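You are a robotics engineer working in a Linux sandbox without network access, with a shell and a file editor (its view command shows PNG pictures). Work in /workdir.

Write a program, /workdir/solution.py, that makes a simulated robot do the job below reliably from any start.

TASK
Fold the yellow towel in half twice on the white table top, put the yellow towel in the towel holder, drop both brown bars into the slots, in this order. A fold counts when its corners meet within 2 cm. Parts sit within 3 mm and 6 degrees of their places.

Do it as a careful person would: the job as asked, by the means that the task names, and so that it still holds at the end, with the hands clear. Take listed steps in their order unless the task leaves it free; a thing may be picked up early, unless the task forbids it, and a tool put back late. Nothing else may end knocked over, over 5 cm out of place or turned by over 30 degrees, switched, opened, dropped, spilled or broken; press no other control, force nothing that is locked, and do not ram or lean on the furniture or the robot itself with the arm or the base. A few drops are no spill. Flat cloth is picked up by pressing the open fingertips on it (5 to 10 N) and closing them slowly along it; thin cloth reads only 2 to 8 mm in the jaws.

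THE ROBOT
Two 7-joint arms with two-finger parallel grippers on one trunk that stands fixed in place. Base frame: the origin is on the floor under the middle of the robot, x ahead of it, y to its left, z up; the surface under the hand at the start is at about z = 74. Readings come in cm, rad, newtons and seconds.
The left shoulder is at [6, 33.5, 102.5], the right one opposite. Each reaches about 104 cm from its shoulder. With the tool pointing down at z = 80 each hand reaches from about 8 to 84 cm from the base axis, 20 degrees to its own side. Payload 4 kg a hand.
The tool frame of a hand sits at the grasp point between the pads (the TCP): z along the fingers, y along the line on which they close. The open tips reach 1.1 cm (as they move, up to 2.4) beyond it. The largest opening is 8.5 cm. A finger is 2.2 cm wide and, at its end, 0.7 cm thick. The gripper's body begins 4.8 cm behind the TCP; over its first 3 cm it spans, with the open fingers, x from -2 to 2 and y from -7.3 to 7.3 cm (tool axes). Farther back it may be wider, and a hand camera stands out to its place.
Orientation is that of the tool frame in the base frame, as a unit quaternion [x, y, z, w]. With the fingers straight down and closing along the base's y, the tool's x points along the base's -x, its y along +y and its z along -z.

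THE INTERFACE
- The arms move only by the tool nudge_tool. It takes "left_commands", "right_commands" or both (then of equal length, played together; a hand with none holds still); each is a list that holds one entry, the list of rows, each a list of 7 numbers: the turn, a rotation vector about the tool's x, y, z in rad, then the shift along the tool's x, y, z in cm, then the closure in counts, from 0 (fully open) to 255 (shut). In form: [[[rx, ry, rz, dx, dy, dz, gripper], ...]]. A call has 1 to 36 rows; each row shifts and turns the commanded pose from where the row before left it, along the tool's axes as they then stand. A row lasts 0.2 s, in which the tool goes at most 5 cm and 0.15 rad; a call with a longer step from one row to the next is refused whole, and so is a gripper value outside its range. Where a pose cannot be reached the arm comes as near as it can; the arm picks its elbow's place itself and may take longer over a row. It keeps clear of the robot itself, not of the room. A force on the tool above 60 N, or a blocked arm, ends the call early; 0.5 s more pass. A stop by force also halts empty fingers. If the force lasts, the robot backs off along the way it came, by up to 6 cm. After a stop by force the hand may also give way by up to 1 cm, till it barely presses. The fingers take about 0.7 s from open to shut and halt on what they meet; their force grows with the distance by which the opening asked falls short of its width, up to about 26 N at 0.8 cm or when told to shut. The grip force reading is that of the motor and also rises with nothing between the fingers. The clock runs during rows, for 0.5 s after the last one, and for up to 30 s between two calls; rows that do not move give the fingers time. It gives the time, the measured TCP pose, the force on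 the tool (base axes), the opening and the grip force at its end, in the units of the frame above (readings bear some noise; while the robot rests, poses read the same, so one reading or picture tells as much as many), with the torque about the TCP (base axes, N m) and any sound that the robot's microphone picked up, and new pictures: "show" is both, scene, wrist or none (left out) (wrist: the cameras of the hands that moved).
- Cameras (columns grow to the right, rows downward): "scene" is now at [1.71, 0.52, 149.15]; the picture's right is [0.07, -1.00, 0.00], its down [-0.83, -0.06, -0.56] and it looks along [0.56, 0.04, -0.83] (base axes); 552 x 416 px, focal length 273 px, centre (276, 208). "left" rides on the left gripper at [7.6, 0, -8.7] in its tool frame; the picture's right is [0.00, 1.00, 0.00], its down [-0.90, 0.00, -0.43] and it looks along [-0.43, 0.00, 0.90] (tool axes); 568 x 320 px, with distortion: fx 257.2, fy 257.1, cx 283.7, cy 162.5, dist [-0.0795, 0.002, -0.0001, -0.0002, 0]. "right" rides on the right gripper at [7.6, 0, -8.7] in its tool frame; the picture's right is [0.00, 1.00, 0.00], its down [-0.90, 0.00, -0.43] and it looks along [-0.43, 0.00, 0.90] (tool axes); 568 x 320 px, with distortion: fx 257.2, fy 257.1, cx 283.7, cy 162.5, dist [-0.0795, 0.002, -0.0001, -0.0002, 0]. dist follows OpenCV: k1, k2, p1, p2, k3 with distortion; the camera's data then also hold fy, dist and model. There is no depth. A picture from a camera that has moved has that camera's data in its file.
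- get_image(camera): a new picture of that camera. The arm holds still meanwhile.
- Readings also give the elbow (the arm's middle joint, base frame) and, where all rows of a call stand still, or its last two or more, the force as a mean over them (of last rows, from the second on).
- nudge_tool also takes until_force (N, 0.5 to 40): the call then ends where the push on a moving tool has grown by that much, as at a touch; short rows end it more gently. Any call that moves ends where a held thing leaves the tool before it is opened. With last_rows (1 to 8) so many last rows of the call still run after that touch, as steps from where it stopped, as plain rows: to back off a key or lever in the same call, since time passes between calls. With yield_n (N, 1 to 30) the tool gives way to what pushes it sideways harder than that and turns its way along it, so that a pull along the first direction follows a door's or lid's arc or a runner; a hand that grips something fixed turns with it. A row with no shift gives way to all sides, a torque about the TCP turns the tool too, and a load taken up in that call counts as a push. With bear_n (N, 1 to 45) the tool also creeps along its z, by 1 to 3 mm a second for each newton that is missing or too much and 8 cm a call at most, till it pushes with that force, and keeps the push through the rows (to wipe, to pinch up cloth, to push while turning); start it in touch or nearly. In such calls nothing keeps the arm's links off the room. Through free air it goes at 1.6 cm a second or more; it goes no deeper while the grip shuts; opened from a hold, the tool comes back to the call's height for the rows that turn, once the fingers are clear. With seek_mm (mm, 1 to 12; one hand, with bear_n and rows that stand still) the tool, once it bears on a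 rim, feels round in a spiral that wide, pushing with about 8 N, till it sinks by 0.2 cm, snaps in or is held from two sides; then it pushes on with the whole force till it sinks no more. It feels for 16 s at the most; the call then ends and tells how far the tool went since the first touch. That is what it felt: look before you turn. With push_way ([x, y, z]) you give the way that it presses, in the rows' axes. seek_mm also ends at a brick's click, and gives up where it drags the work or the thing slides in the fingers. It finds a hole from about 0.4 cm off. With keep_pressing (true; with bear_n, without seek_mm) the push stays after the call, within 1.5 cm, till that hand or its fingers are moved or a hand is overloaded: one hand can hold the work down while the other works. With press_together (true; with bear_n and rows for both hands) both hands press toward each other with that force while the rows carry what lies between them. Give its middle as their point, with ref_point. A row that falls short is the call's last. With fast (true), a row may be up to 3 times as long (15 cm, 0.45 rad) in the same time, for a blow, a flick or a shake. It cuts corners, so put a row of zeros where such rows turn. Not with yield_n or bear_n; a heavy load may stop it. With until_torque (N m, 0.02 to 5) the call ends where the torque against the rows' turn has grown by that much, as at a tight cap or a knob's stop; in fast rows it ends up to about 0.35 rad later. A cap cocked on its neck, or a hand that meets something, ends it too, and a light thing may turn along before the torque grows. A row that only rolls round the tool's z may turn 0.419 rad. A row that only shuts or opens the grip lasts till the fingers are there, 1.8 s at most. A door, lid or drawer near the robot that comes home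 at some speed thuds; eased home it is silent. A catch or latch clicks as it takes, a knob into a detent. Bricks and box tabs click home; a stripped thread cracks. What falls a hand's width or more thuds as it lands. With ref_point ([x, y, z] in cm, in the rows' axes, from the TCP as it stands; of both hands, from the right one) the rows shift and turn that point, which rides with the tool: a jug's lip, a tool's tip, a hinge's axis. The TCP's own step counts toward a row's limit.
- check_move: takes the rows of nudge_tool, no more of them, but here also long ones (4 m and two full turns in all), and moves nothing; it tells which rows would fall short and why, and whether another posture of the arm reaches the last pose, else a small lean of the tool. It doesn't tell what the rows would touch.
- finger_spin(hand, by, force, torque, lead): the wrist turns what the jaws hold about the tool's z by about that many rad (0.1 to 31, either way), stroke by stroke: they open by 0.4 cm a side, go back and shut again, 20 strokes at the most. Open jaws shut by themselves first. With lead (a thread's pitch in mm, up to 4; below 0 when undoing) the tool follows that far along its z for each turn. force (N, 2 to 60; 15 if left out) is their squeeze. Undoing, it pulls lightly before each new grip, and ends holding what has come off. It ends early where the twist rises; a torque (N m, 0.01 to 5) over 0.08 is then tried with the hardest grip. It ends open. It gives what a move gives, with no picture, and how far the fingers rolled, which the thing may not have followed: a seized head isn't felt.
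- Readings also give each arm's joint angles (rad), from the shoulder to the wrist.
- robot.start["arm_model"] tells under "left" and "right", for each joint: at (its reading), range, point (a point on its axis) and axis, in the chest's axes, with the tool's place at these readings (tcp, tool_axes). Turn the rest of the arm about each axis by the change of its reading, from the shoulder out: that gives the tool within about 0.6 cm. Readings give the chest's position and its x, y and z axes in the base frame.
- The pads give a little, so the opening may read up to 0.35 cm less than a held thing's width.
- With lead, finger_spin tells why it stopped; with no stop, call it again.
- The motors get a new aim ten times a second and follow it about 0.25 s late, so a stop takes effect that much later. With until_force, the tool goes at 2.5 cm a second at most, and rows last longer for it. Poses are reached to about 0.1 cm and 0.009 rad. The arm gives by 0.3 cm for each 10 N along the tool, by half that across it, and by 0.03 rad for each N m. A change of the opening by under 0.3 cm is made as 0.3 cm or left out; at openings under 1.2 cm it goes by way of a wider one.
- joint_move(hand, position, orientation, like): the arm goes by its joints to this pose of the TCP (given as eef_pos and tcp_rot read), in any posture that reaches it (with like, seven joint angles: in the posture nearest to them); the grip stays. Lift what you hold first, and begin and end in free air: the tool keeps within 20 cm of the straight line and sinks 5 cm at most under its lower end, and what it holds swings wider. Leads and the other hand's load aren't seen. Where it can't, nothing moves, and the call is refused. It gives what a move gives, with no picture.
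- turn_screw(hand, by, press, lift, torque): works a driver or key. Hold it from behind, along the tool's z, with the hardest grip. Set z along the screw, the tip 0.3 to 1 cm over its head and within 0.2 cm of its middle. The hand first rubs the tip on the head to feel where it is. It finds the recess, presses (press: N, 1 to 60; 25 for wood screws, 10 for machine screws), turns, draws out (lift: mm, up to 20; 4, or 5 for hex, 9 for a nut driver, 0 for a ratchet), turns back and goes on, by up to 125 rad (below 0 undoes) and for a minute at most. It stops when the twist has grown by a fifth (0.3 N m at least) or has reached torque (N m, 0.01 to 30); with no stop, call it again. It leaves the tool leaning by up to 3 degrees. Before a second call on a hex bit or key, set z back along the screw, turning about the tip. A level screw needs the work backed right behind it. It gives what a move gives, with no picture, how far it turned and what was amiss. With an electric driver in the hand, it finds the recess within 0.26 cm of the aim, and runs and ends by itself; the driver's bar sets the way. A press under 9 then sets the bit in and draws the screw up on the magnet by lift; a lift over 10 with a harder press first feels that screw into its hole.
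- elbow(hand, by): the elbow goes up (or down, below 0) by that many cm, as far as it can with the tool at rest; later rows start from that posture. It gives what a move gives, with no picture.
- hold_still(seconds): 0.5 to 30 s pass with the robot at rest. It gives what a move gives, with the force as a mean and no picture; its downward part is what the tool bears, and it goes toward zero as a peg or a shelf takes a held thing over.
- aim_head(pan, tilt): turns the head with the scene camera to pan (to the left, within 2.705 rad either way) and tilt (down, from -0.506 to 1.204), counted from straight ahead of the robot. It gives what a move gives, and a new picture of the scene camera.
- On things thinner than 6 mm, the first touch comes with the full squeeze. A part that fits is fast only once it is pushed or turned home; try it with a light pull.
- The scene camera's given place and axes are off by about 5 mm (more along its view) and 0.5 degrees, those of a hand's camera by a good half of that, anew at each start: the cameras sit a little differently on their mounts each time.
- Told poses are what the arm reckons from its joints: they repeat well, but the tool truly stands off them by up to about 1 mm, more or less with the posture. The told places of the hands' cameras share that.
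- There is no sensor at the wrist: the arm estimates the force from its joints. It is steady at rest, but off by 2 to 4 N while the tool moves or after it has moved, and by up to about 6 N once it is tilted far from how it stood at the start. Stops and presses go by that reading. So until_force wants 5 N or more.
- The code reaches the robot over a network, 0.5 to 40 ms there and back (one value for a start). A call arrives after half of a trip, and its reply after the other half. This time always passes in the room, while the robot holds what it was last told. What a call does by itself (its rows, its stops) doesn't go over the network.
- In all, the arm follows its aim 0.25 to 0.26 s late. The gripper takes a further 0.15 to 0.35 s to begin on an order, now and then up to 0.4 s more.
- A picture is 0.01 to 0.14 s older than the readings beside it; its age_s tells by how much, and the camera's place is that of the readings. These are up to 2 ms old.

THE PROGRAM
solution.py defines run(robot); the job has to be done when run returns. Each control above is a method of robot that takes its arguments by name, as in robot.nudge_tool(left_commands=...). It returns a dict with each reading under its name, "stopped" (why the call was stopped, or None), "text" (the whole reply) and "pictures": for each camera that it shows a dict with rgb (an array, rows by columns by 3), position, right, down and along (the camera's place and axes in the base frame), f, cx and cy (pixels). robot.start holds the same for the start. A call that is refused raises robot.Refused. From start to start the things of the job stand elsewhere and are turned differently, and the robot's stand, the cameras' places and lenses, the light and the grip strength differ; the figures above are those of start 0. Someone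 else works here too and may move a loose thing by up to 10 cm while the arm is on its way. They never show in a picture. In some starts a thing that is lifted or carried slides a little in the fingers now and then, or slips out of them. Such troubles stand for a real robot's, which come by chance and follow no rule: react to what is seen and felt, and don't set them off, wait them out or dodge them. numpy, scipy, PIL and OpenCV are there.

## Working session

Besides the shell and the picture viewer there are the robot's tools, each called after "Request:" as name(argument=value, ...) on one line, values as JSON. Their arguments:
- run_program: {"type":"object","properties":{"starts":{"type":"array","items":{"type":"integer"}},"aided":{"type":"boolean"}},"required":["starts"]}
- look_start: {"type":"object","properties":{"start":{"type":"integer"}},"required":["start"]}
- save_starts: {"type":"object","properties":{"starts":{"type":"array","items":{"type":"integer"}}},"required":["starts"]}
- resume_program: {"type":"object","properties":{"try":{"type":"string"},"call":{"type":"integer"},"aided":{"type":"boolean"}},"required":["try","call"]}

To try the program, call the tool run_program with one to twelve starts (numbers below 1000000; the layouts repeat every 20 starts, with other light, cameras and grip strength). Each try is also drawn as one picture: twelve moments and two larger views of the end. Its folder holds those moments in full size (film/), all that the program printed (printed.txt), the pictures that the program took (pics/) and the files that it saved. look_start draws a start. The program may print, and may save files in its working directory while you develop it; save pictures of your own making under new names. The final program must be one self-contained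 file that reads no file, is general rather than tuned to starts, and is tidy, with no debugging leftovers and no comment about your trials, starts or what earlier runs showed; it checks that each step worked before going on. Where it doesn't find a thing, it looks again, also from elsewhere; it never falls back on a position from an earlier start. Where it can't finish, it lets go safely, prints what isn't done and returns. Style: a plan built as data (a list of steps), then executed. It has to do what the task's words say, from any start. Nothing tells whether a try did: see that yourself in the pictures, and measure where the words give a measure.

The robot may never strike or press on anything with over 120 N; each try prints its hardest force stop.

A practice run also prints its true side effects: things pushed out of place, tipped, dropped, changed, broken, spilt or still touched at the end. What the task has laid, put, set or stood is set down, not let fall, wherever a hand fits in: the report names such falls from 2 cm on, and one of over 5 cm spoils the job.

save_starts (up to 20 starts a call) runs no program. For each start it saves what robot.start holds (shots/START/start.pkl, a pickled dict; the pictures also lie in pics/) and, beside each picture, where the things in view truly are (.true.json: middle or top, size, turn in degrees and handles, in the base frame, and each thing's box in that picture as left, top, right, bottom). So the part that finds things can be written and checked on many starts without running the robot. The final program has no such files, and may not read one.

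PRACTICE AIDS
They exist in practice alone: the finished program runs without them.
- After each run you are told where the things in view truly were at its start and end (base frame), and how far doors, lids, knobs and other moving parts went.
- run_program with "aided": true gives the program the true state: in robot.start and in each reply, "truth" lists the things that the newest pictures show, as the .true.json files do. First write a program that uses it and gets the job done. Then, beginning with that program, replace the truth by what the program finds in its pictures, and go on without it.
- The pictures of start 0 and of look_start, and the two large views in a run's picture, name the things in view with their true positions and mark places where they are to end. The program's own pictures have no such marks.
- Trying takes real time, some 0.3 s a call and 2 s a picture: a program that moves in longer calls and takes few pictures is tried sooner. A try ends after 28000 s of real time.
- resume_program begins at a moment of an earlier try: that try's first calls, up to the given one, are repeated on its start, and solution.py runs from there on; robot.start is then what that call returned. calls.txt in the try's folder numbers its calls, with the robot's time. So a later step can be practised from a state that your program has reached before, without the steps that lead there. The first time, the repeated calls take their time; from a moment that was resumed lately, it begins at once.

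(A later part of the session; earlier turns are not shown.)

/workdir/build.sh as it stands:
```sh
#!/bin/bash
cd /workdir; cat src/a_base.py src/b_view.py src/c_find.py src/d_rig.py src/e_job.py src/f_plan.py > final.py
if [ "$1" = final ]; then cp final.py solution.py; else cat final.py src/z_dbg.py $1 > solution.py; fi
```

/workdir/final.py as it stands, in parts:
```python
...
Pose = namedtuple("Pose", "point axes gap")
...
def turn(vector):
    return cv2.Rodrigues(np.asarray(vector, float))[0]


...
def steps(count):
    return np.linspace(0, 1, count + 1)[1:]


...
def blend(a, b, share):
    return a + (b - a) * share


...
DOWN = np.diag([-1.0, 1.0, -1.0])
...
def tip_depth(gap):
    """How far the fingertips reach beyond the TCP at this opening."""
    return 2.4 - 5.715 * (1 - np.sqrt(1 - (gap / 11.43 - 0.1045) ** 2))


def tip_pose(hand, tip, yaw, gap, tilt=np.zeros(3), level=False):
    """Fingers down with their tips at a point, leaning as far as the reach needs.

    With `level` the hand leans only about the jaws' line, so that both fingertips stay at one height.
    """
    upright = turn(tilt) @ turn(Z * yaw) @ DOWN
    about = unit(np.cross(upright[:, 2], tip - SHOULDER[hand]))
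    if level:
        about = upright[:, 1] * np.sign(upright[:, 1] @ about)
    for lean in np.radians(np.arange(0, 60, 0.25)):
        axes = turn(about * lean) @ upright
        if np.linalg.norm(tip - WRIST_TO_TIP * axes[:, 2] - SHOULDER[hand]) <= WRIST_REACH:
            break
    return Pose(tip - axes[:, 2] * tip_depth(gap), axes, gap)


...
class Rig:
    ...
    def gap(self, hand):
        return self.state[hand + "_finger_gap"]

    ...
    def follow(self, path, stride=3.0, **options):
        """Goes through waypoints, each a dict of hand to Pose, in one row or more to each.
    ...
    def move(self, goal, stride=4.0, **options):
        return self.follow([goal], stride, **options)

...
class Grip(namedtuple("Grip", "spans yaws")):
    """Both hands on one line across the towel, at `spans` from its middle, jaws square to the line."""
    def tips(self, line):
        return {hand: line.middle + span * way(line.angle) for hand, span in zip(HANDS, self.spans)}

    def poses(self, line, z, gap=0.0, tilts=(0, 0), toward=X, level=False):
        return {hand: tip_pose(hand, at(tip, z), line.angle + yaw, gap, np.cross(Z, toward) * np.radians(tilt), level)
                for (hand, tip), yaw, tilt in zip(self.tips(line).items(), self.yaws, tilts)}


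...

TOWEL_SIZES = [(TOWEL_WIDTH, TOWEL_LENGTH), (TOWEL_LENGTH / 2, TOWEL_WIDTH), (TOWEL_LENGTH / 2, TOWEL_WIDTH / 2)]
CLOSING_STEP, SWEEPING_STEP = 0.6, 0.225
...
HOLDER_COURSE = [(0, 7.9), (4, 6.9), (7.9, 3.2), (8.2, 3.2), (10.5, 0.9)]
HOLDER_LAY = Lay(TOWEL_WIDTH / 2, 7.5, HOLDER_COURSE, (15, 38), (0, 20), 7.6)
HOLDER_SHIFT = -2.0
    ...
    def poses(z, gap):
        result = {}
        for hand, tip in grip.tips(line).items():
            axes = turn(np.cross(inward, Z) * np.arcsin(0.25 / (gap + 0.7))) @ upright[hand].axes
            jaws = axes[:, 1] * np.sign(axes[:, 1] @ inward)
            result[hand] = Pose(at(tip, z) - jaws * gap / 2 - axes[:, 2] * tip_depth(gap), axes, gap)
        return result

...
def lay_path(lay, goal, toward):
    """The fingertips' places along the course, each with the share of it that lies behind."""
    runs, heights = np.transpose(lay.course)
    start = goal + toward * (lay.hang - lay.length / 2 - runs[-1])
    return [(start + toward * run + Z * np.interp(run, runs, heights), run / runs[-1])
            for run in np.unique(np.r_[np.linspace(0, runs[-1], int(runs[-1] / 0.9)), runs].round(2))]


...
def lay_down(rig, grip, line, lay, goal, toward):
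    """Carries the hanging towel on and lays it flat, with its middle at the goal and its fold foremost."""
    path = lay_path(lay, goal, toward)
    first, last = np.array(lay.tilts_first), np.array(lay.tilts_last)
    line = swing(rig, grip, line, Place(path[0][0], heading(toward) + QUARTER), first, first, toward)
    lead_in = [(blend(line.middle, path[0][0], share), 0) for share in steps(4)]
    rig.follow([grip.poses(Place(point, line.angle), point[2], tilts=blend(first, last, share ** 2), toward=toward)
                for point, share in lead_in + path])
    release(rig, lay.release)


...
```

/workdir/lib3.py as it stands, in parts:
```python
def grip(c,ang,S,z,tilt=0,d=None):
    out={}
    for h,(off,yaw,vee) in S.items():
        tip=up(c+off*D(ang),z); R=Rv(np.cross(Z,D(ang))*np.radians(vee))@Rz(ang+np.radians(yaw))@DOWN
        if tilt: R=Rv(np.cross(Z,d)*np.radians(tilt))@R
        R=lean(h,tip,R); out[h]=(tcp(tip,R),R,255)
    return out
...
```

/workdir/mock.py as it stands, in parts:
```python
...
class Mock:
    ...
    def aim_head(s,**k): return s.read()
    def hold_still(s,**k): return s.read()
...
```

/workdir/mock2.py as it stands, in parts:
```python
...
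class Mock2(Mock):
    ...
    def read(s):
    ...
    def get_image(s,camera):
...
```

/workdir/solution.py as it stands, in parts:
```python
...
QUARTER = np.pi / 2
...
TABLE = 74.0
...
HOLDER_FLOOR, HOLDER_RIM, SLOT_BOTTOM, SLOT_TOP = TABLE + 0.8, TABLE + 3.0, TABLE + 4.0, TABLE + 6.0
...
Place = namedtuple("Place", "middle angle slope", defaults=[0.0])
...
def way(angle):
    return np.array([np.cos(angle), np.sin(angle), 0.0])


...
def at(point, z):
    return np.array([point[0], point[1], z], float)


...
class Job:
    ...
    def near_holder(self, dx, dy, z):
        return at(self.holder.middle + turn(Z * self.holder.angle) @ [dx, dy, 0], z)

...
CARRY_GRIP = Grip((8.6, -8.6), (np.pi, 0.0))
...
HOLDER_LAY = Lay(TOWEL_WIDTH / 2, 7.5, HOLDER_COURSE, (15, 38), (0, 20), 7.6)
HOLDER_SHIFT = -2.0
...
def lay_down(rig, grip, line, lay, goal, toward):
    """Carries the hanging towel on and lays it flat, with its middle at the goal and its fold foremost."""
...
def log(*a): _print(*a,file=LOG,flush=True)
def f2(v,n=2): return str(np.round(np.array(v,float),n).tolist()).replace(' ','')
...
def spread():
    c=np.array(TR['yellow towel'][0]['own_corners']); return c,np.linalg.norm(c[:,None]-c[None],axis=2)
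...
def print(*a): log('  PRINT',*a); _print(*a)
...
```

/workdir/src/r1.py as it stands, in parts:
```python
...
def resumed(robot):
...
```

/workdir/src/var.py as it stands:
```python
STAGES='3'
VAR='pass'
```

View /tmp/a.png

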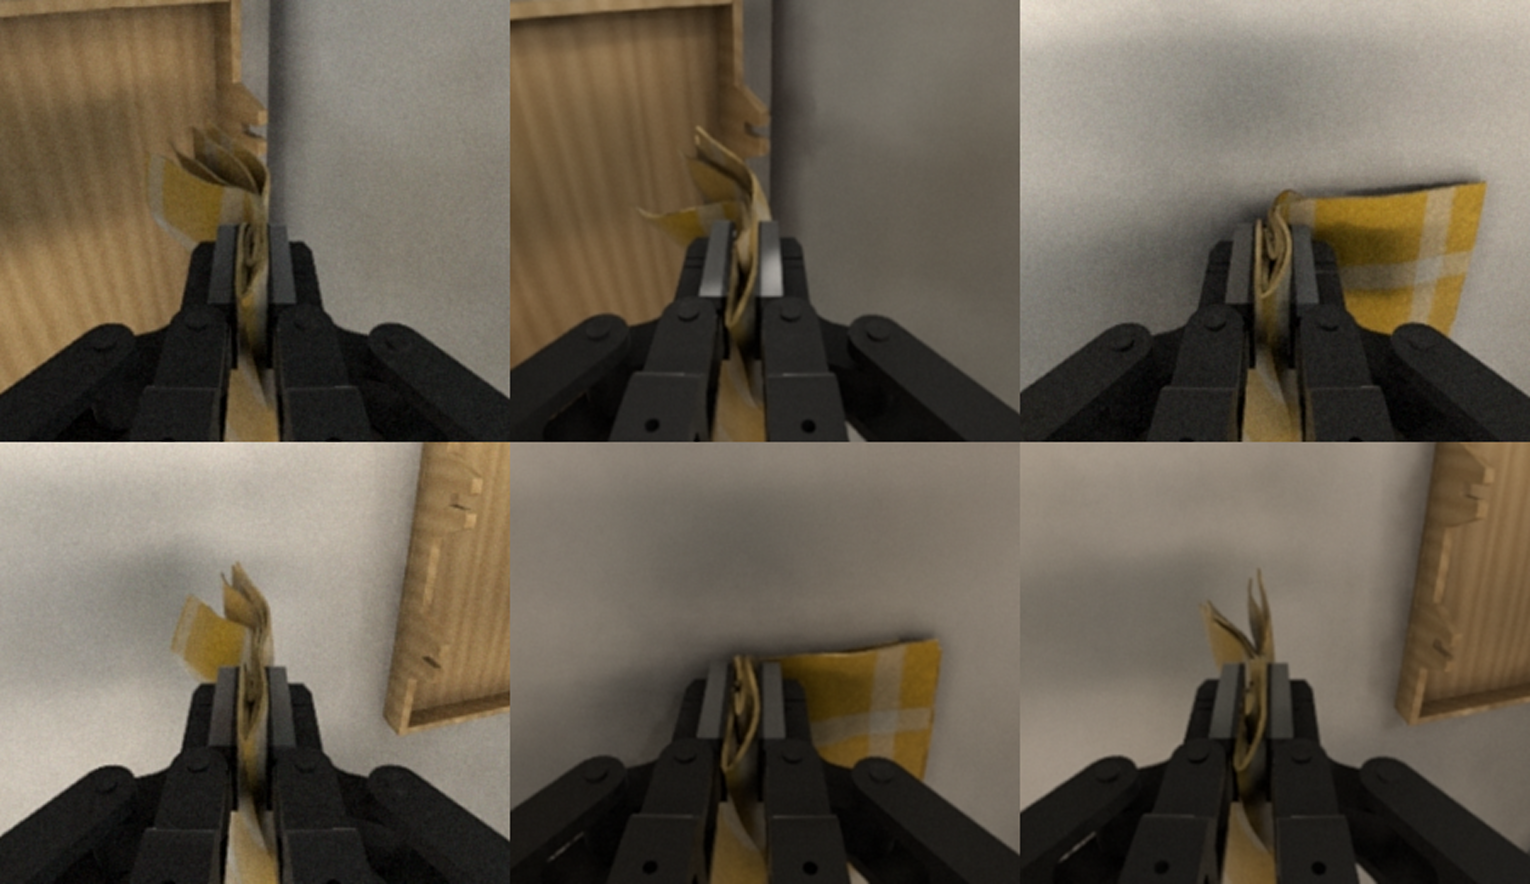

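```bash
cd /workdir && for d in $(ls -d runs/* | awk -F/ '$2>="078"'); do if [ -f $d/log.txt ] && grep -q stowed $d/log.txt; then echo -n "${d#runs/} "; grep -E "towel sides|hang|stowed" $d/log.txt | tail -3 | sed -E 's/.*own (\[\[.*\]\]).*/T \1/; s/.*hang (\[\[.*\]\]).*/H \1/; s/.*stowed (\w+) (M [0-9.]+).*/\1 \2/' | tr '\n' ' '; echo; fi; done | tail -50; grep -n "HOLDER_COURSE =\|FREE_END =" src/e_job*.py final_v*.py
```

```text
078_start200 T [[0.4,0.0,-0.2],[0.7,-0.2,-0.3],[0.1,-1.2,-0.5]] H [[0.4,-0.1,-0.2],[0.7,-0.4,-0.3],[0.7,-0.9,-0.2]] True M 1.0 
081_start110 T [[0.1,-0.2,-0.2],[0.5,-0.3,-0.3],[-0.2,-1.3,-0.5]] H [[0.3,0.0,-0.4],[0.7,-0.3,-0.5],[0.4,-0.6,-0.3]] True M 0.7 
081_start111 T [[0.1,-0.3,-0.2],[0.5,-0.4,-0.4],[0.0,-1.2,-0.5]] H [[0.2,-0.1,0.0],[0.6,-0.9,-0.1],[-0.1,-1.7,1.0]] True M 1.8 
081_start112 T [[0.3,-0.2,-0.2],[0.1,-0.4,-0.4],[-0.2,-1.0,-0.5]] H [[0.3,-0.1,-0.1],[0.2,-0.4,-0.1],[0.1,-0.9,-0.3]] True M 0.8 
081_start113 H [[0.3,-0.2,-0.2],[0.5,-0.5,-0.3],[0.2,-0.7,-0.5]] True M 0.5    #204 STOP stopped in row 7 (left hand): the force on the tool changed by as much as was asked; the commanded pose now li 
081_start114 T [[0.5,0.2,-0.2],[0.8,0.1,-0.3],[0.1,-0.8,-0.5]] H [[0.6,0.0,-0.6],[0.8,-0.3,-0.6],[0.4,-0.5,-0.6]] True M 0.8 
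081_start115 H [[0.4,-0.2,-0.1],[0.6,-0.5,-0.2],[0.6,-1.9,-0.6]] True M 0.6    #138 STOP stopped in row 12 (left hand): the force on the tool changed by as much as was asked; the commanded pose now l 
081_start116 T [[0.1,-0.2,-0.2],[0.4,-0.5,-0.4],[0.0,-1.1,-0.5]] H [[0.2,-0.2,-0.1],[0.3,-1.1,-0.2],[0.4,-1.6,-0.5]] True M 0.7 
081_start117 T [[0.3,-0.1,-0.2],[0.4,-0.4,-0.4],[-0.1,-1.1,-0.5]] H [[0.3,-0.1,-0.1],[0.5,-0.3,-0.1],[0.1,-0.5,-0.2]] True M 0.6 
081_start118 H [[0.1,-0.1,0.0],[0.5,-0.4,-0.1],[0.3,-0.6,-0.2]] True M 0.7    #168 STOP stopped in row 5 (right hand): the force on the tool changed by as much as was asked; the commanded pose now l 
081_start119 H [[0.2,-0.3,-0.1],[0.4,-0.5,-0.2],[-0.1,-0.8,-0.2]] True M 0.9    #192 STOP stopped in row 11 (left hand): the force on the tool changed by as much as was asked; the commanded pose now l 
081_start125 T [[0.0,-0.3,-0.2],[0.3,-0.4,-0.4],[0.0,-1.2,-0.5]] H [[0.2,-0.2,-0.1],[0.5,-0.7,-0.2],[0.3,-1.6,-0.4]] True M 0.8 
082_start111 T [[0.4,-0.2,-0.2],[0.6,-0.3,-0.4],[0.2,-0.7,-0.5]] H [[0.4,-0.2,-0.1],[0.6,-0.5,-0.1],[0.3,-1.2,-0.4]] True M 0.9 
083_start141 T [[0.0,-0.3,-0.1],[0.5,-0.2,-0.3],[0.1,-1.0,-0.4]] H [[0.0,-0.2,-0.1],[0.1,-0.7,-0.3],[0.4,-2.4,-0.7]] True M 0.7 
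083_start143 T [[0.3,-0.2,-0.3],[0.5,-0.2,-0.6],[0.1,-1.1,-0.7]] H [[0.3,-0.4,-0.1],[0.6,-0.9,-0.3],[0.4,-2.0,-0.6]] True M 0.9 
083_start144 T [[0.4,-0.2,-0.1],[0.7,-0.4,-0.3],[0.2,-0.8,-0.4]] H [[0.4,-0.1,-0.1],[0.7,-0.7,-0.3],[0.6,-1.0,-0.8]] True M 0.7 
083_start145 T [[0.4,0.3,-0.2],[0.7,-0.1,-0.4],[0.3,-0.4,-0.5]] H [[1.1,0.3,-1.6],[1.5,0.2,-1.7],[1.6,-1.8,-1.2]] True M 2.3 
083_start147 T [[0.3,-0.3,-0.5],[0.5,-0.4,-0.6],[0.1,-1.0,-0.7]] H [[0.3,-1.1,-0.1],[0.4,-1.1,-0.3],[0.3,-1.6,-0.6]] True M 0.7 
083_start151 T [[0.3,-0.3,-0.4],[0.6,-0.3,-0.6],[0.2,-0.7,-0.7]] H [[0.3,-0.5,-0.3],[0.5,-1.0,-0.4],[0.5,-1.3,-0.8]] True M 0.8 
083_start152 T [[0.2,-0.2,-0.2],[0.6,-0.3,-0.4],[0.4,-0.7,-0.5]] H [[0.2,-0.2,0.0],[0.4,-0.7,-0.2],[0.4,-1.0,-0.6]] True M 0.7 
083_start159 T [[0.2,-0.2,-0.4],[0.6,-0.1,-0.6],[0.0,-0.8,-0.7]] H [[0.2,-0.8,-0.2],[0.1,-1.3,-0.4],[0.0,-1.8,-0.6]] True M 1.1 
090_start160 T [[0.3,-0.2,-0.2],[0.7,-0.2,-0.4],[0.2,-0.9,-0.5]] H [[0.3,-0.1,-0.2],[0.6,-0.7,-0.4],[0.7,-1.7,-1.0]] True M 0.8 
090_start162 T [[0.4,0.1,-0.1],[0.8,0.0,-0.3],[0.3,-0.6,-0.4]] H [[0.4,-0.1,-0.2],[0.8,-0.3,-0.4],[0.4,-0.5,-0.6]] True M 0.9 
090_start166 T [[0.4,-0.2,-0.1],[2.0,-0.1,0.0],[1.8,-0.8,-0.1]] H [[0.7,-0.5,-0.2],[1.6,-1.1,-0.4],[1.2,-1.6,-0.7]] True M 1.8 
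090_start168 T [[0.1,-0.2,-0.2],[0.5,-0.3,-0.4],[0.1,-0.9,-0.5]] H [[0.1,-0.2,0.0],[0.3,-0.3,-0.2],[0.3,-1.1,-0.6]] True M 1.4 
090_start169 T [[0.0,-0.2,-0.1],[0.5,-0.2,-0.3],[0.3,-0.9,-0.4]] H [[0.3,0.0,-0.3],[0.7,-0.2,-0.4],[0.4,-0.5,-0.4]] True M 0.7 
090_start170 T [[0.3,-0.2,-0.2],[0.5,-0.4,-0.4],[-0.1,-1.1,-0.5]] H [[0.4,-0.1,-0.2],[0.6,-0.5,-0.3],[0.6,-1.7,-0.7]] True M 0.8 
090_start173 T [[0.2,-0.2,-0.2],[0.6,-0.3,-0.4],[0.2,-0.9,-0.5]] H [[0.2,-0.2,-0.2],[0.5,-0.6,-0.3],[0.4,-1.0,-0.7]] True M 0.9 
090_start174 T [[0.2,-0.2,-0.2],[0.6,-0.2,-0.4],[0.2,-0.9,-0.5]] H [[0.2,-0.2,0.0],[0.5,-0.4,-0.2],[0.4,-0.6,-0.4]] True M 1.0 
090_start176 T [[0.1,-0.2,-0.2],[0.5,-0.2,-0.4],[0.2,-0.8,-0.5]] H [[0.2,-0.2,-0.1],[0.4,-0.7,-0.4],[0.2,-1.1,-0.3]] True M 0.6 
090_start177 T [[0.5,-0.1,-0.2],[0.7,-0.4,-0.4],[0.2,-1.1,-0.5]] H [[0.5,0.0,-0.5],[0.8,-0.3,-0.5],[0.5,-0.6,0.1]] True M 1.5 
090_start178 T [[0.4,-0.1,-0.2],[0.7,0.0,-0.5],[0.3,-0.9,-0.6]] H [[0.5,-0.3,-0.2],[0.5,-0.5,-0.3],[0.6,-1.9,-0.7]] True M 0.7 
112_start237 T [[0.1,0.0,-0.2],[0.4,-0.3,-0.3],[0.4,-1.2,-0.5]] H [[0.3,-0.1,-0.4],[0.6,-0.6,-0.4],[1.3,-2.1,0.0]] True M 1.1 
113_start238 T [[0.4,0.2,0.0],[0.8,-0.1,-0.3],[0.2,-1.0,-0.5]] H [[0.6,-0.2,-0.5],[1.6,-2.2,-0.8],[1.5,-2.5,-0.2]] True M 1.4 
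src/e_job.py:119:FREE_END = 6.7      # from the resting fingertip to the towel's corners
src/e_job.py:121:HOLDER_COURSE = [(0, 7.9), (4, 6.9), (7.9, 3.2), (8.2, 3.2), (10.5, 0.9)]
src/e_job_081.py:120:HOLDER_COURSE = [(0, 7.9), (4, 6.9), (7.9, 3.2), (8.2, 3.2), (10.5, 0.9)]
final_v2.py:645:FREE_END = 6.7      # from the resting fingertip to the towel's corners
final_v2.py:647:HOLDER_COURSE = [(0, 7.9), (4, 6.9), (7.9, 3.2), (8.2, 3.2), (10.5, 0.9)]
final_v3.py:648:FREE_END = 6.7      # from the resting fingertip to the towel's corners
final_v3.py:650:HOLDER_COURSE = [(0, 7.9), (4, 6.9), (7.9, 3.2), (8.2, 3.2), (10.5, 0.9)]
```

```bash
cd /workdir && python3 mkres3.py 111_237:81 111_238:81 111_236:81 110_229:81 > src/r1.py && cat > src/x28.py <<'E'
def peek(rig,w):
    rig.robot.get_image(camera='right'); c,d=spread(); log('   #%d'%SPY.n,w,f2(c[[3,2,1]]-c[0],1),'c0',f2(c[0]-at(JOB.holder.middle,HOLDER_FLOOR),1),'M %.1f'%d.max())
_release=release
def release(rig,opening):
    peek(rig,'end'); _release(rig,opening)
def run(robot):
    global JOB
    job,name=resumed(robot); JOB=job; log('VAR',VAR); exec(VAR,globals()); rig=job.rig
    peek(rig,'hang'); line=Place(at(job.holder.middle,TABLE+19),job.holder.angle)
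    lay_down(rig,CARRY_GRIP,line,HOLDER_LAY,job.near_holder(0,HOLDER_SHIFT,HOLDER_FLOOR),way(job.holder.angle-QUARTER))
    peek(rig,'final'); log('  mid',f2(np.array(TR['yellow towel'][0]['centre'])-at(job.holder.middle,0),1),'top',TR['yellow towel'][0]['top_z'])
    robot.aim_head(pan=2.0,tilt=-0.4)
E
cat > v4.sh <<'E'
#!/bin/bash
cd /workdir; python3 -c "import sys;print('VAR=%r'%sys.argv[1])" "$1" > src/var.py; ./build.sh "src/r1.py src/var.py src/x28.py"; python3 -c "import ast;ast.parse(open('solution.py').read())"
E
cat > last.sh <<'E'
#!/bin/bash
cd /workdir; for d in $(ls -d runs/* | tail -$1); do echo $d; cat $d/log.txt; done
E
chmod +x v4.sh last.sh; ./v4.sh "HOLDER_LAY=HOLDER_LAY._replace(course=[(0,7.0),(0.9,6.1),(5,5.3),(7.9,3.2),(8.2,3.2),(10.5,0.9)])"
```

```text
(no output)
```

Request:
resume_program(try="111_start237", call=81, aided=true)

```text
start 237: the program ran to its end; ended at 194 s after 8 calls; force stops 0; side effects: none; picture: runs/116_start237/film.png
truly, at the start (base frame, cm): yellow towel middle [51.5, -1.2, 74.1], its own corners [[61.2, 22.4, 74.1], [32.8, 15.8, 74.1], [41.8, -24.5, 74.1], [70.4, -18.3, 74.1]], 100% lying open; white table top top [58.5, -21.5, 74.0], turned 90.0 degrees; towel holder top [44.0, 35.5, 74.8], turned 90.0 degrees; holder bar middle [52.3, -28.2, 75.0], turned 177.0 degrees; holder bar middle [44.3, -38.1, 75.0], turned 167.0 degrees; towel holder middle [44.0, 35.5, 77.0], turned -90.0 degrees; teal mailer left inner wall middle [38.5, -43.8, 74.1], turned to 0.0 degrees (shut 90.0, open 0.0); teal mailer left wall top middle [38.5, -46.7, 74.1], turned to 0.0 degrees (shut 90.0, open 0.0); teal mailer left back ear middle [46.4, -50.4, 74.1], turned to 0.0 degrees (shut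 90.0, open 0.0); teal mailer left lid wing middle [54.6, -51.6, 74.1], turned to 0.0 degrees (shut 90.0, open 0.0); teal mailer left outer wall middle [38.5, -49.7, 74.1], turned to -0.0 degrees (shut 90.0, open 0.0)
truly, at the end (base frame, cm): yellow towel middle [43.8, 35.0, 75.7], its own corners [[33.5, 41.0, 75.3], [33.6, 40.0, 74.9], [33.8, 40.8, 75.0], [33.8, 40.9, 75.2]], 21% lying open; towel holder top [44.0, 35.5, 74.8], turned 90.0 degrees; towel holder middle [44.0, 35.5, 77.0], turned -90.0 degrees
truly, parts that move: teal mailer left inner wall turns from 90 (shut) to 0 (open) degrees: 0 at the start, 0 to 0 on the way, 0 at the end; teal mailer left wall top turns from 90 (shut) to 0 (open) degrees: 0 at the start, 0 to 0 on the way, 0 at the end; teal mailer left back ear turns from 90 (shut) to 0 (open) degrees: 0 at the start, 0 to 0 on the way, 0 at the end; teal mailer left lid wing turns from 90 (shut) to 0 (open) degrees: 0 at the start, 0 to 0 on the way, 0 at the end; teal mailer left outer wall turns from 90 (shut) to 0 (open) degrees: -0 at the start, -0 to -0 on the way, -0 at the end
```

Request:
resume_program(try="111_start238", call=81, aided=true)

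```text
start 238: the program ran to its end; ended at 197 s after 8 calls; force stops 0; side effects: none; picture: runs/117_start238/film.png
truly, at the start (base frame, cm): yellow towel middle [38.2, 4.9, 74.1], its own corners [[54.9, 24.1, 74.1], [25.8, 27.1, 74.1], [21.5, -14.0, 74.1], [50.6, -17.4, 74.1]], 100% lying open; white table top top [53.5, -16.5, 74.0], turned 90.0 degrees; towel holder top [39.0, 40.5, 74.8], turned 90.0 degrees; holder bar middle [48.7, -23.0, 75.0], turned 176.0 degrees; holder bar middle [47.7, -30.1, 75.0], turned -177.0 degrees; towel holder middle [39.0, 40.5, 77.0], turned -90.0 degrees; teal mailer left inner wall middle [33.5, -38.8, 74.1], turned to 0.0 degrees (shut 90.0, open 0.0); teal mailer left lid wing middle [49.6, -46.6, 74.1], turned to 0.0 degrees (shut 90.0, open 0.0); teal mailer left back ear middle [41.4, -45.4, 74.1], turned to 0.0 degrees (shut 90.0, open 0.0); teal mailer left wall top middle [33.5, -41.8, 74.1], turned to 0.0 degrees (shut 90.0, open 0.0); teal mailer left outer wall middle [33.5, -44.7, 74.1], turned to -0.0 degrees (shut 90.0, open 0.0)
truly, at the end (base frame, cm): yellow towel middle [38.8, 39.8, 75.6], its own corners [[28.3, 45.4, 75.4], [28.5, 44.9, 74.9], [28.9, 46.3, 75.2], [30.7, 45.4, 75.6]], 24% lying open; towel holder top [39.0, 40.5, 74.8], turned 90.0 degrees; towel holder middle [39.0, 40.5, 77.0], turned -90.0 degrees
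truly, parts that move: teal mailer left inner wall turns from 90 (shut) to 0 (open) degrees: 0 at the start, 0 to 0 on the way, 0 at the end; teal mailer left lid wing turns from 90 (shut) to 0 (open) degrees: 0 at the start, 0 to 0 on the way, 0 at the end; teal mailer left back ear turns from 90 (shut) to 0 (open) degrees: 0 at the start, 0 to 0 on the way, 0 at the end; teal mailer left wall top turns from 90 (shut) to 0 (open) degrees: 0 at the start, 0 to 0 on the way, 0 at the end; teal mailer left outer wall turns from 90 (shut) to 0 (open) degrees: -0 at the start, -0 to -0 on the way, -0 at the end
```

```bash
cd /workdir && ./last.sh 2
```

```text
runs/116_start237
111_237:81
VAR HOLDER_LAY=HOLDER_LAY._replace(course=[(0,7.0),(0.9,6.1),(5,5.3),(7.9,3.2),(8.2,3.2),(10.5,0.9)])
   #1 hang [[0.4,-0.3,-0.6],[0.8,-1.4,-0.8],[1.0,-2.5,-0.6]] c0 [-10.8,2.2,12.5] M 2.8
   #4 end [[0.3,0.0,-0.1],[0.3,-0.1,-0.3],[0.1,-0.9,-0.4]] c0 [-10.6,4.7,0.5] M 1.0
   #7 final [[0.3,-0.1,-0.1],[0.3,-0.2,-0.3],[0.1,-1.0,-0.4]] c0 [-10.5,5.3,0.5] M 1.1
  mid [-0.2,-0.7,75.7] top 78.2
runs/117_start238
111_238:81
VAR HOLDER_LAY=HOLDER_LAY._replace(course=[(0,7.0),(0.9,6.1),(5,5.3),(7.9,3.2),(8.2,3.2),(10.5,0.9)])
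   #1 hang [[0.7,0.5,-0.9],[1.2,-0.3,-1.2],[2.7,-3.2,-0.9]] c0 [-10.6,1.7,12.6] M 4.3
   #4 end [[2.6,0.4,0.1],[0.7,1.4,-0.5],[0.3,-0.1,-0.8]] c0 [-10.5,4.0,0.9] M 2.6
   #7 final [[2.4,0.0,0.2],[0.6,0.9,-0.2],[0.2,-0.5,-0.5]] c0 [-10.7,4.8,0.6] M 2.4
  mid [-0.2,-0.8,75.6] top 78.7
```

```bash
cd /workdir && cat > src/x29.py <<'E'
def peek(rig,w):
    rig.robot.hold_still(seconds=0.5)
    rig.robot.get_image(camera='right'); c,d=spread(); t=rig.tip('right'); log('   #%d'%SPY.n,w,f2(c[[0,3,2,1]]-t,1),'M %.1f'%d.max(),'F',f2(rig.state['right_force'],0),rig.gap('right'))
def run(robot):
    job,name=resumed(robot); rig=job.rig
    line=Place(at(job.holder.middle,TABLE+19),job.holder.angle)
    def go(sp=0,rr=0,rl=0,tilts=(15,38)):
        g=Grip((8.6+sp/2,-8.6-sp/2),(np.pi,0.0)); P={}
        for (h,tip),yaw,t,r in zip(g.tips(line).items(),g.yaws,tilts,(-rl,rr)):
            p=tip_pose(h,at(tip,TABLE+19),line.angle+yaw,0,np.cross(Z,-Y)*np.radians(t))
            j=p.axes[:,1]*np.sign(p.axes[1,1]); A=turn(j*np.radians(r))@p.axes
            P[h]=Pose(at(tip,TABLE+19)-A[:,2]*tip_depth(0),A,0)
        rig.move(P,1.0); peek(rig,'sp %.1f rr %d rl %d %s'%(sp,rr,rl,tilts))
    peek(rig,'hang')
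    go(0,12,0); go(0,24,0); go(0,24,12); go(0,0,0); go(0.6); go(0.6,12); go(1.2,12); go(0,0); go(0,-12); go(0,0,0,(15,25)); go(0,0,0,(30,50)); go(0)
    robot.aim_head(pan=2.0,tilt=-0.4)
E
./build.sh "src/r1.py src/x29.py"
```

```text
(no output)
```

Request:
resume_program(try="111_start237", call=81, aided=true)

```text
start 237: the program ran to its end; ended at 207 s after 39 calls; force stops 0; side effects: yellow towel is still touched; picture: runs/118_start237/film.png
truly, at the start (base frame, cm): yellow towel middle [51.5, -1.2, 74.1], its own corners [[61.2, 22.4, 74.1], [32.8, 15.8, 74.1], [41.8, -24.5, 74.1], [70.4, -18.3, 74.1]], 100% lying open; white table top top [58.5, -21.5, 74.0], turned 90.0 degrees; towel holder top [44.0, 35.5, 74.8], turned 90.0 degrees; holder bar middle [52.3, -28.2, 75.0], turned 177.0 degrees; holder bar middle [44.3, -38.1, 75.0], turned 167.0 degrees; towel holder middle [44.0, 35.5, 77.0], turned -90.0 degrees; teal mailer left inner wall middle [38.5, -43.8, 74.1], turned to 0.0 degrees (shut 90.0, open 0.0); teal mailer left wall top middle [38.5, -46.7, 74.1], turned to 0.0 degrees (shut 90.0, open 0.0); teal mailer left back ear middle [46.4, -50.4, 74.1], turned to 0.0 degrees (shut 90.0, open 0.0); teal mailer left lid wing middle [54.6, -51.6, 74.1], turned to 0.0 degrees (shut 90.0, open 0.0); teal mailer left outer wall middle [38.5, -49.7, 74.1], turned to -0.0 degrees (shut 90.0, open 0.0)
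truly, at the end (base frame, cm): yellow towel middle [43.7, 35.8, 91.7], its own corners [[33.2, 37.7, 87.1], [33.8, 34.8, 86.7], [34.1, 35.6, 86.3], [33.7, 37.6, 86.5]], 8% lying open; towel holder top [44.0, 35.5, 74.8], turned 90.0 degrees; towel holder middle [44.0, 35.5, 77.0], turned -90.0 degrees
truly, parts that move: teal mailer left inner wall turns from 90 (shut) to 0 (open) degrees: 0 at the start, 0 to 0 on the way, 0 at the end; teal mailer left wall top turns from 90 (shut) to 0 (open) degrees: 0 at the start, 0 to 0 on the way, 0 at the end; teal mailer left back ear turns from 90 (shut) to 0 (open) degrees: 0 at the start, 0 to 0 on the way, 0 at the end; teal mailer left lid wing turns from 90 (shut) to 0 (open) degrees: 0 at the start, 0 to 0 on the way, 0 at the end; teal mailer left outer wall turns from 90 (shut) to 0 (open) degrees: -0 at the start, -0 to -0 on the way, -0 at the end
```

Request:
resume_program(try="111_start238", call=81, aided=true)

```text
start 238: the program ran to its end; ended at 209 s after 39 calls; force stops 0; side effects: yellow towel is still touched; picture: runs/119_start238/film.png
truly, at the start (base frame, cm): yellow towel middle [38.2, 4.9, 74.1], its own corners [[54.9, 24.1, 74.1], [25.8, 27.1, 74.1], [21.5, -14.0, 74.1], [50.6, -17.4, 74.1]], 100% lying open; white table top top [53.5, -16.5, 74.0], turned 90.0 degrees; towel holder top [39.0, 40.5, 74.8], turned 90.0 degrees; holder bar middle [48.7, -23.0, 75.0], turned 176.0 degrees; holder bar middle [47.7, -30.1, 75.0], turned -177.0 degrees; towel holder middle [39.0, 40.5, 77.0], turned -90.0 degrees; teal mailer left inner wall middle [33.5, -38.8, 74.1], turned to 0.0 degrees (shut 90.0, open 0.0); teal mailer left lid wing middle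 [49.6, -46.6, 74.1], turned to 0.0 degrees (shut 90.0, open 0.0); teal mailer left back ear middle [41.4, -45.4, 74.1], turned to 0.0 degrees (shut 90.0, open 0.0); teal mailer left wall top middle [33.5, -41.8, 74.1], turned to 0.0 degrees (shut 90.0, open 0.0); teal mailer left outer wall middle [33.5, -44.7, 74.1], turned to -0.0 degrees (shut 90.0, open 0.0)
truly, at the end (base frame, cm): yellow towel middle [38.8, 40.8, 91.8], its own corners [[28.2, 42.2, 87.2], [30.1, 39.7, 86.2], [29.0, 41.6, 86.2], [28.8, 42.4, 86.6]], 8% lying open; towel holder top [39.0, 40.5, 74.8], turned 90.0 degrees; towel holder middle [39.0, 40.5, 77.0], turned -90.0 degrees
truly, parts that move: teal mailer left inner wall turns from 90 (shut) to 0 (open) degrees: 0 at the start, 0 to 0 on the way, 0 at the end; teal mailer left lid wing turns from 90 (shut) to 0 (open) degrees: 0 at the start, 0 to 0 on the way, 0 at the end; teal mailer left back ear turns from 90 (shut) to 0 (open) degrees: 0 at the start, 0 to 0 on the way, 0 at the end; teal mailer left wall top turns from 90 (shut) to 0 (open) degrees: 0 at the start, 0 to 0 on the way, 0 at the end; teal mailer left outer wall turns from 90 (shut) to 0 (open) degrees: -0 at the start, -0 to -0 on the way, -0 at the end
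```

```bash
cd /workdir && ./last.sh 2
```

```text
runs/118_start237
111_237:81
   #2 hang [[-2.2,2.3,-5.8],[-1.8,1.9,-6.4],[-1.4,0.8,-6.6],[-1.2,-0.3,-6.3]] M 2.8 F [-0.0,-0.0,-1.0] 0.72
   #5 sp 0.0 rr 12 rl 0 (15, 38) [[-2.3,0.9,-5.7],[-1.9,0.6,-6.5],[-1.9,0.4,-6.5],[-2.1,0.1,-6.2]] M 1.0 F [-0.0,-2.0,-3.0] 0.72
   #8 sp 0.0 rr 24 rl 0 (15, 38) [[-2.3,-0.4,-5.3],[-1.9,-0.7,-6.3],[-2.0,-0.9,-6.2],[-2.2,-1.1,-6.1]] M 1.1 F [0.0,-3.0,-2.0] 0.72
   #11 sp 0.0 rr 24 rl 12 (15, 38) [[-2.3,-0.6,-5.1],[-1.9,-0.9,-6.2],[-2.0,-1.0,-6.1],[-2.2,-1.3,-5.9]] M 1.2 F [0.0,-2.0,-2.0] 0.72
   #14 sp 0.0 rr 0 rl 0 (15, 38) [[-2.1,2.4,-5.7],[-1.6,1.9,-6.4],[-1.0,-0.0,-6.7],[-1.3,-0.5,-6.3]] M 3.1 F [0.0,-1.0,-0.0] 0.72
   #17 sp 0.6 rr 0 rl 0 (15, 38) [[-2.1,2.5,-5.7],[-1.6,1.6,-6.4],[-1.0,-0.4,-6.6],[-1.3,-0.8,-6.3]] M 3.4 F [3.0,-2.0,0.0] 0.72
   #20 sp 0.6 rr 12 rl 0 (15, 38) [[-2.1,0.9,-5.8],[-1.7,0.7,-6.6],[-1.7,0.5,-6.6],[-1.9,0.2,-6.3]] M 1.0 F [2.0,-2.0,-0.0] 0.72
   #23 sp 1.2 rr 12 rl 0 (15, 38) [[-2.0,0.9,-5.7],[-1.6,0.8,-6.5],[-1.6,0.5,-6.5],[-1.9,0.3,-6.3]] M 1.0 F [7.0,-1.0,0.0] 0.72
   #26 sp 0.0 rr 0 rl 0 (15, 38) [[-2.0,2.2,-5.8],[-1.5,2.0,-6.4],[-1.1,0.3,-6.7],[-1.5,-0.2,-6.3]] M 2.5 F [6.0,-1.0,0.0] 0.72
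   #29 sp 0.0 rr -12 rl 0 (15, 38) [[-2.2,3.1,-5.3],[-1.3,1.5,-6.3],[-0.8,-1.7,-6.2],[-1.0,-2.1,-5.9]] M 5.4 F [6.0,-0.0,-1.0] 0.72
   #32 sp 0.0 rr 0 rl 0 (15, 25) [[-2.0,1.5,-6.3],[-1.6,1.4,-6.7],[-1.3,-0.4,-6.8],[-1.7,-1.0,-6.2]] M 2.5 F [3.0,-1.0,-1.0] 0.68
   #35 sp 0.0 rr 0 rl 0 (30, 50) [[-2.1,2.3,-5.5],[-1.6,2.3,-6.2],[-1.2,0.6,-6.5],[-1.6,-0.5,-6.2]] M 2.9 F [2.0,0.0,-1.0] 0.68
   #38 sp 0.0 rr 0 rl 0 (15, 38) [[-2.2,2.1,-5.8],[-1.7,2.1,-6.4],[-1.3,-0.0,-6.6],[-1.6,-0.8,-6.2]] M 3.0 F [0.0,-0.0,-2.0] 0.68
runs/119_start238
111_238:81
   #2 hang [[-2.2,1.7,-5.7],[-1.4,2.1,-6.6],[-0.9,1.3,-6.9],[0.6,-1.6,-6.6]] M 4.4 F [2.0,1.0,-2.0] 0.65
   #5 sp 0.0 rr 12 rl 0 (15, 38) [[-2.2,0.6,-5.7],[-1.5,0.9,-6.7],[-1.2,0.3,-6.9],[-0.5,-0.7,-6.9]] M 2.5 F [3.0,1.0,0.0] 0.65
   #8 sp 0.0 rr 24 rl 0 (15, 38) [[-2.3,0.2,-5.4],[-1.6,0.5,-6.5],[-1.4,-0.0,-6.7],[-1.5,-0.4,-7.0]] M 1.9 F [5.0,-0.0,0.0] 0.65
   #11 sp 0.0 rr 24 rl 12 (15, 38) [[-2.1,0.1,-5.4],[-1.4,0.4,-6.5],[-1.3,-0.1,-6.7],[-1.4,-0.5,-7.0]] M 1.8 F [5.0,-0.0,-0.0] 0.65
   #14 sp 0.0 rr 0 rl 0 (15, 38) [[-2.1,2.0,-5.7],[-1.2,1.9,-6.5],[-0.8,1.1,-6.8],[0.0,-0.7,-6.8]] M 3.6 F [4.0,2.0,-3.0] 0.65
   #17 sp 0.6 rr 0 rl 0 (15, 38) [[-2.1,2.0,-5.8],[-1.2,1.5,-6.7],[-0.8,0.7,-6.9],[0.1,-0.8,-6.9]] M 3.7 F [7.0,2.0,-0.0] 0.65
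   #20 sp 0.6 rr 12 rl 0 (15, 38) [[-2.0,0.9,-5.8],[-1.4,1.1,-6.7],[-1.1,0.4,-6.9],[-0.4,-0.6,-7.0]] M 2.5 F [8.0,0.0,0.0] 0.65
   #23 sp 1.2 rr 12 rl 0 (15, 38) [[-2.0,0.8,-5.7],[-1.4,1.0,-6.6],[-1.1,0.3,-6.8],[-0.5,-0.6,-7.0]] M 2.4 F [13.0,0.0,0.0] 0.65
   #26 sp 0.0 rr 0 rl 0 (15, 38) [[-2.0,1.9,-5.7],[-1.3,2.2,-6.5],[-0.9,1.2,-6.8],[-0.1,-0.7,-6.8]] M 3.4 F [12.0,-1.0,1.0] 0.65
   #29 sp 0.0 rr -12 rl 0 (15, 38) [[-2.1,2.8,-5.7],[-1.0,1.6,-6.4],[-0.9,-0.0,-6.7],[0.4,-1.1,-6.7]] M 4.7 F [16.0,1.0,-0.0] 0.65
   #32 sp 0.0 rr 0 rl 0 (15, 25) [[-2.0,0.9,-6.2],[-1.4,1.0,-6.9],[-1.1,0.2,-7.1],[0.0,-1.5,-6.9]] M 3.2 F [14.0,1.0,-0.0] 0.65
   #35 sp 0.0 rr 0 rl 0 (30, 50) [[-2.0,2.2,-5.5],[-1.4,2.3,-6.2],[-1.2,1.4,-6.6],[-0.3,-0.4,-6.8]] M 3.4 F [10.0,-0.0,-2.0] 0.65
   #38 sp 0.0 rr 0 rl 0 (15, 38) [[-2.0,1.6,-5.9],[-1.4,1.7,-6.5],[-1.2,1.0,-6.9],[-0.1,-1.0,-6.9]] M 3.4 F [8.0,0.0,-1.0] 0.65
```

```bash
cd /workdir && cp src/e_job.py src/e_job_v3.py && cp src/d_rig.py src/d_rig_v3.py && python3 - <<'E'
import re
p='src/d_rig.py'; s=open(p).read()
s=s.replace('''def tip_pose(hand, tip, yaw, gap, tilt=np.zeros(3), level=False):
    """Fingers down with their tips at a point, leaning as far as the reach needs.

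    With `level` the hand leans only about the jaws' line, so that both fingertips stay at one height.
    """
    upright = turn(tilt) @ turn(Z * yaw) @ DOWN
''','''def tip_pose(hand, tip, yaw, gap, tilt=np.zeros(3), level=False, splay=0.0):
    """Fingers down with their tips at a point, leaning as far as the reach needs.

    With `level` the hand leans only about the jaws' line, so that both fingertips stay at one height.
    `splay` turns the fingers about that line, toward the side of the camera.
    """
    upright = turn(tilt) @ turn(Z * yaw) @ DOWN @ turn(Y * splay)
''')
open(p,'w').write(s)
p='src/e_job.py'; s=open(p).read()
old=s[s.index('    def poses(self, line, z'):s.index('TOWEL_SIZES =')]
new='''    def poses(self, line, z, gap=0.0, tilts=(0, 0), toward=X, level=False, splays=(0, 0)):
        leans = zip(np.outer(np.radians(tilts), np.cross(Z, toward)), np.radians(splays))
        return {hand: tip_pose(hand, at(tip, z), line.angle + yaw, gap, tilt, level, splay)
                for (hand, tip), yaw, (tilt, splay) in zip(self.tips(line).items(), self.yaws, leans)}


# How a hanging towel is laid: its size along the way; how far behind the fingertips its hem ends; their course as
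# (run, height), which lands the hem, unrolls the rest and pulls the plies straight; the hands' tilts in degrees at the
# beginning and at the end; the opening that lets go; and the hands' splays in degrees, which draw the hem taut as
# it lands, so that no corner sticks out and gets tucked under.
Lay = namedtuple("Lay", "length hang course tilts_first tilts_last release splays", defaults=[(0, 0)])

'''
s=s.replace(old,new)
old=s[s.index('    lead_in = [(blend(line.middle'):s.index('    release(rig, lay.release)')]
new='''    lead_in = [(blend(line.middle, path[0][0], share), first, share) for share in steps(4)]
    course = [(point, blend(first, last, share ** 2), 1 - share ** 2) for point, share in path]
    rig.follow([grip.poses(Place(point, line.angle), point[2], 0.0, tilts, toward, splays=np.multiply(lay.splays, taut))
                for point, tilts, taut in lead_in + course])
'''
s=s.replace(old,new)
s=s.replace("HOLDER_COURSE = [(0, 7.9), (4, 6.9), (7.9, 3.2), (8.2, 3.2), (10.5, 0.9)]","HOLDER_COURSE = [(0, 7.4), (2, 6.3), (5, 5.3), (7.9, 3.2), (8.2, 3.2), (10.5, 0.9)]")
s=s.replace("(15, 38), (0, 20), 7.6)","(15, 38), (0, 20), 7.6, (0, 15))")
open(p,'w').write(s)
E
./v4.sh pass; awk 'length>120' final.py; python3 - <<'E'
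import final as F, numpy as np
for xh,yh in [(39,25.5),(39,40.5),(44,40.5),(49,25.5),(49,40.5),(54,25.5),(54,35.5),(54,40.5),(59,35.5),(59,40.5)]:
    out=[]
    for sp in (0,15):
      path=F.lay_path(F.HOLDER_LAY,F.at((xh,yh-2),F.HOLDER_FLOOR),-F.Y)
      for pt,sh in (path[0],path[len(path)//2],path[-1]):
        P=F.CARRY_GRIP.poses(F.Place(pt,0),pt[2],0,F.blend(np.array([15,38]),np.array([0,20]),sh**2),-F.Y,splays=(0,sp*(1-sh**2)))
        z=P['right'].axes[:,2]; w=[P[h].point-P[h].axes[:,2]*31 for h in P]
        out.append('t%2.0f s%3.0f w%2.0f'%(np.degrees(np.arctan2(z[1],-z[2])),np.degrees(np.arcsin(-z[0])),np.linalg.norm(w[0]-w[1])))
    print(xh,yh,' | '.join(out))
E
```

```text
39 25.5 t38 s -0 w22 | t34 s -0 w21 | t20 s -0 w21 | t38 s 15 w16 | t33 s 11 w17 | t20 s -0 w21
39 40.5 t38 s -0 w22 | t34 s -0 w21 | t20 s -0 w21 | t38 s 15 w16 | t33 s 11 w17 | t20 s -0 w21
44 40.5 t38 s -0 w22 | t34 s -0 w21 | t20 s -0 w21 | t42 s 12 w18 | t33 s 11 w17 | t20 s -0 w21
49 25.5 t38 s -0 w22 | t34 s -0 w21 | t20 s -0 w21 | t38 s 15 w16 | t33 s 11 w17 | t20 s -0 w21
49 40.5 t38 s -0 w22 | t34 s -0 w21 | t20 s -0 w21 | t45 s  8 w21 | t35 s 10 w18 | t20 s -0 w21
54 25.5 t38 s -0 w22 | t34 s -0 w21 | t20 s -0 w21 | t38 s 15 w16 | t33 s 11 w17 | t20 s -0 w21
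54 35.5 t38 s -0 w22 | t34 s -0 w21 | t20 s -0 w21 | t43 s  9 w20 | t34 s 11 w17 | t20 s -0 w21
54 40.5 t42 s -3 w25 | t34 s -0 w22 | t22 s -2 w22 | t49 s  4 w25 | t39 s  6 w21 | t22 s -2 w22
59 35.5 t40 s -2 w23 | t34 s -0 w21 | t21 s -0 w21 | t47 s  4 w24 | t38 s  6 w20 | t21 s -0 w21
59 40.5 t47 s -7 w28 | t38 s -4 w25 | t26 s -5 w25 | t52 s -2 w28 | t43 s  1 w24 | t26 s -5 w25
```

Request:
resume_program(try="111_start237", call=81, aided=true)

```text
start 237: the program ran to its end; ended at 194 s after 8 calls; force stops 0; side effects: none; picture: runs/120_start237/film.png
truly, at the start (base frame, cm): yellow towel middle [51.5, -1.2, 74.1], its own corners [[61.2, 22.4, 74.1], [32.8, 15.8, 74.1], [41.8, -24.5, 74.1], [70.4, -18.3, 74.1]], 100% lying open; white table top top [58.5, -21.5, 74.0], turned 90.0 degrees; towel holder top [44.0, 35.5, 74.8], turned 90.0 degrees; holder bar middle [52.3, -28.2, 75.0], turned 177.0 degrees; holder bar middle [44.3, -38.1, 75.0], turned 167.0 degrees; towel holder middle [44.0, 35.5, 77.0], turned -90.0 degrees; teal mailer left inner wall middle [38.5, -43.8, 74.1], turned to 0.0 degrees (shut 90.0, open 0.0); teal mailer left wall top middle [38.5, -46.7, 74.1], turned to 0.0 degrees (shut 90.0, open 0.0); teal mailer left back ear middle [46.4, -50.4, 74.1], turned to 0.0 degrees (shut 90.0, open 0.0); teal mailer left lid wing middle [54.6, -51.6, 74.1], turned to 0.0 degrees (shut 90.0, open 0.0); teal mailer left outer wall middle [38.5, -49.7, 74.1], turned to -0.0 degrees (shut 90.0, open 0.0)
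truly, at the end (base frame, cm): yellow towel middle [43.7, 35.0, 75.6], its own corners [[33.3, 40.9, 75.3], [33.5, 40.0, 74.9], [33.7, 40.7, 75.0], [33.7, 40.8, 75.2]], 21% lying open; towel holder top [44.0, 35.5, 74.8], turned 90.0 degrees; towel holder middle [44.0, 35.5, 77.0], turned -90.0 degrees
truly, parts that move: teal mailer left inner wall turns from 90 (shut) to 0 (open) degrees: 0 at the start, 0 to 0 on the way, 0 at the end; teal mailer left wall top turns from 90 (shut) to 0 (open) degrees: 0 at the start, 0 to 0 on the way, 0 at the end; teal mailer left back ear turns from 90 (shut) to 0 (open) degrees: 0 at the start, 0 to 0 on the way, 0 at the end; teal mailer left lid wing turns from 90 (shut) to 0 (open) degrees: 0 at the start, 0 to 0 on the way, 0 at the end; teal mailer left outer wall turns from 90 (shut) to 0 (open) degrees: -0 at the start, -0 to -0 on the way, -0 at the end
```

Request:
resume_program(try="111_start238", call=81, aided=true)

```text
start 238: the program ran to its end; ended at 197 s after 8 calls; force stops 0; side effects: none; picture: runs/121_start238/film.png
truly, at the start (base frame, cm): yellow towel middle [38.2, 4.9, 74.1], its own corners [[54.9, 24.1, 74.1], [25.8, 27.1, 74.1], [21.5, -14.0, 74.1], [50.6, -17.4, 74.1]], 100% lying open; white table top top [53.5, -16.5, 74.0], turned 90.0 degrees; towel holder top [39.0, 40.5, 74.8], turned 90.0 degrees; holder bar middle [48.7, -23.0, 75.0], turned 176.0 degrees; holder bar middle [47.7, -30.1, 75.0], turned -177.0 degrees; towel holder middle [39.0, 40.5, 77.0], turned -90.0 degrees; teal mailer left inner wall middle [33.5, -38.8, 74.1], turned to 0.0 degrees (shut 90.0, open 0.0); teal mailer left lid wing middle [49.6, -46.6, 74.1], turned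 to 0.0 degrees (shut 90.0, open 0.0); teal mailer left back ear middle [41.4, -45.4, 74.1], turned to 0.0 degrees (shut 90.0, open 0.0); teal mailer left wall top middle [33.5, -41.8, 74.1], turned to 0.0 degrees (shut 90.0, open 0.0); teal mailer left outer wall middle [33.5, -44.7, 74.1], turned to -0.0 degrees (shut 90.0, open 0.0)
truly, at the end (base frame, cm): yellow towel middle [38.7, 39.8, 75.5], its own corners [[28.1, 45.9, 75.4], [28.6, 45.1, 74.9], [28.9, 46.2, 75.0], [28.7, 46.3, 75.4]], 24% lying open; towel holder top [39.0, 40.5, 74.8], turned 90.0 degrees; towel holder middle [39.0, 40.5, 77.0], turned -90.0 degrees
truly, parts that move: teal mailer left inner wall turns from 90 (shut) to 0 (open) degrees: 0 at the start, 0 to 0 on the way, 0 at the end; teal mailer left lid wing turns from 90 (shut) to 0 (open) degrees: 0 at the start, 0 to 0 on the way, 0 at the end; teal mailer left back ear turns from 90 (shut) to 0 (open) degrees: 0 at the start, 0 to 0 on the way, 0 at the end; teal mailer left wall top turns from 90 (shut) to 0 (open) degrees: 0 at the start, 0 to 0 on the way, 0 at the end; teal mailer left outer wall turns from 90 (shut) to 0 (open) degrees: -0 at the start, -0 to -0 on the way, -0 at the end
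```

```bash
cd /workdir && ./last.sh 2
```

```text
runs/120_start237
111_237:81
VAR pass
   #1 hang [[0.4,-0.3,-0.6],[0.8,-1.4,-0.8],[1.0,-2.5,-0.6]] c0 [-10.8,2.2,12.5] M 2.8
   #4 end [[0.3,0.1,-0.1],[0.3,0.1,-0.3],[0.1,-0.7,-0.4]] c0 [-10.7,4.4,0.5] M 0.9
   #7 final [[0.4,-0.1,-0.1],[0.4,-0.2,-0.3],[0.2,-0.9,-0.4]] c0 [-10.7,5.2,0.5] M 1.0
  mid [-0.3,-0.7,75.6] top 78.1
runs/121_start238
111_238:81
VAR pass
   #1 hang [[0.7,0.5,-0.9],[1.2,-0.3,-1.2],[2.7,-3.2,-0.9]] c0 [-10.6,1.7,12.6] M 4.3
   #4 end [[0.0,2.3,-3.4],[0.2,2.2,-3.9],[-0.1,1.1,-4.0]] c0 [-9.9,3.1,4.1] M 4.5
   #7 final [[0.6,0.4,0.0],[0.8,0.3,-0.4],[0.5,-0.8,-0.5]] c0 [-10.9,5.3,0.6] M 1.3
  mid [-0.3,-0.8,75.5] top 78.7
```

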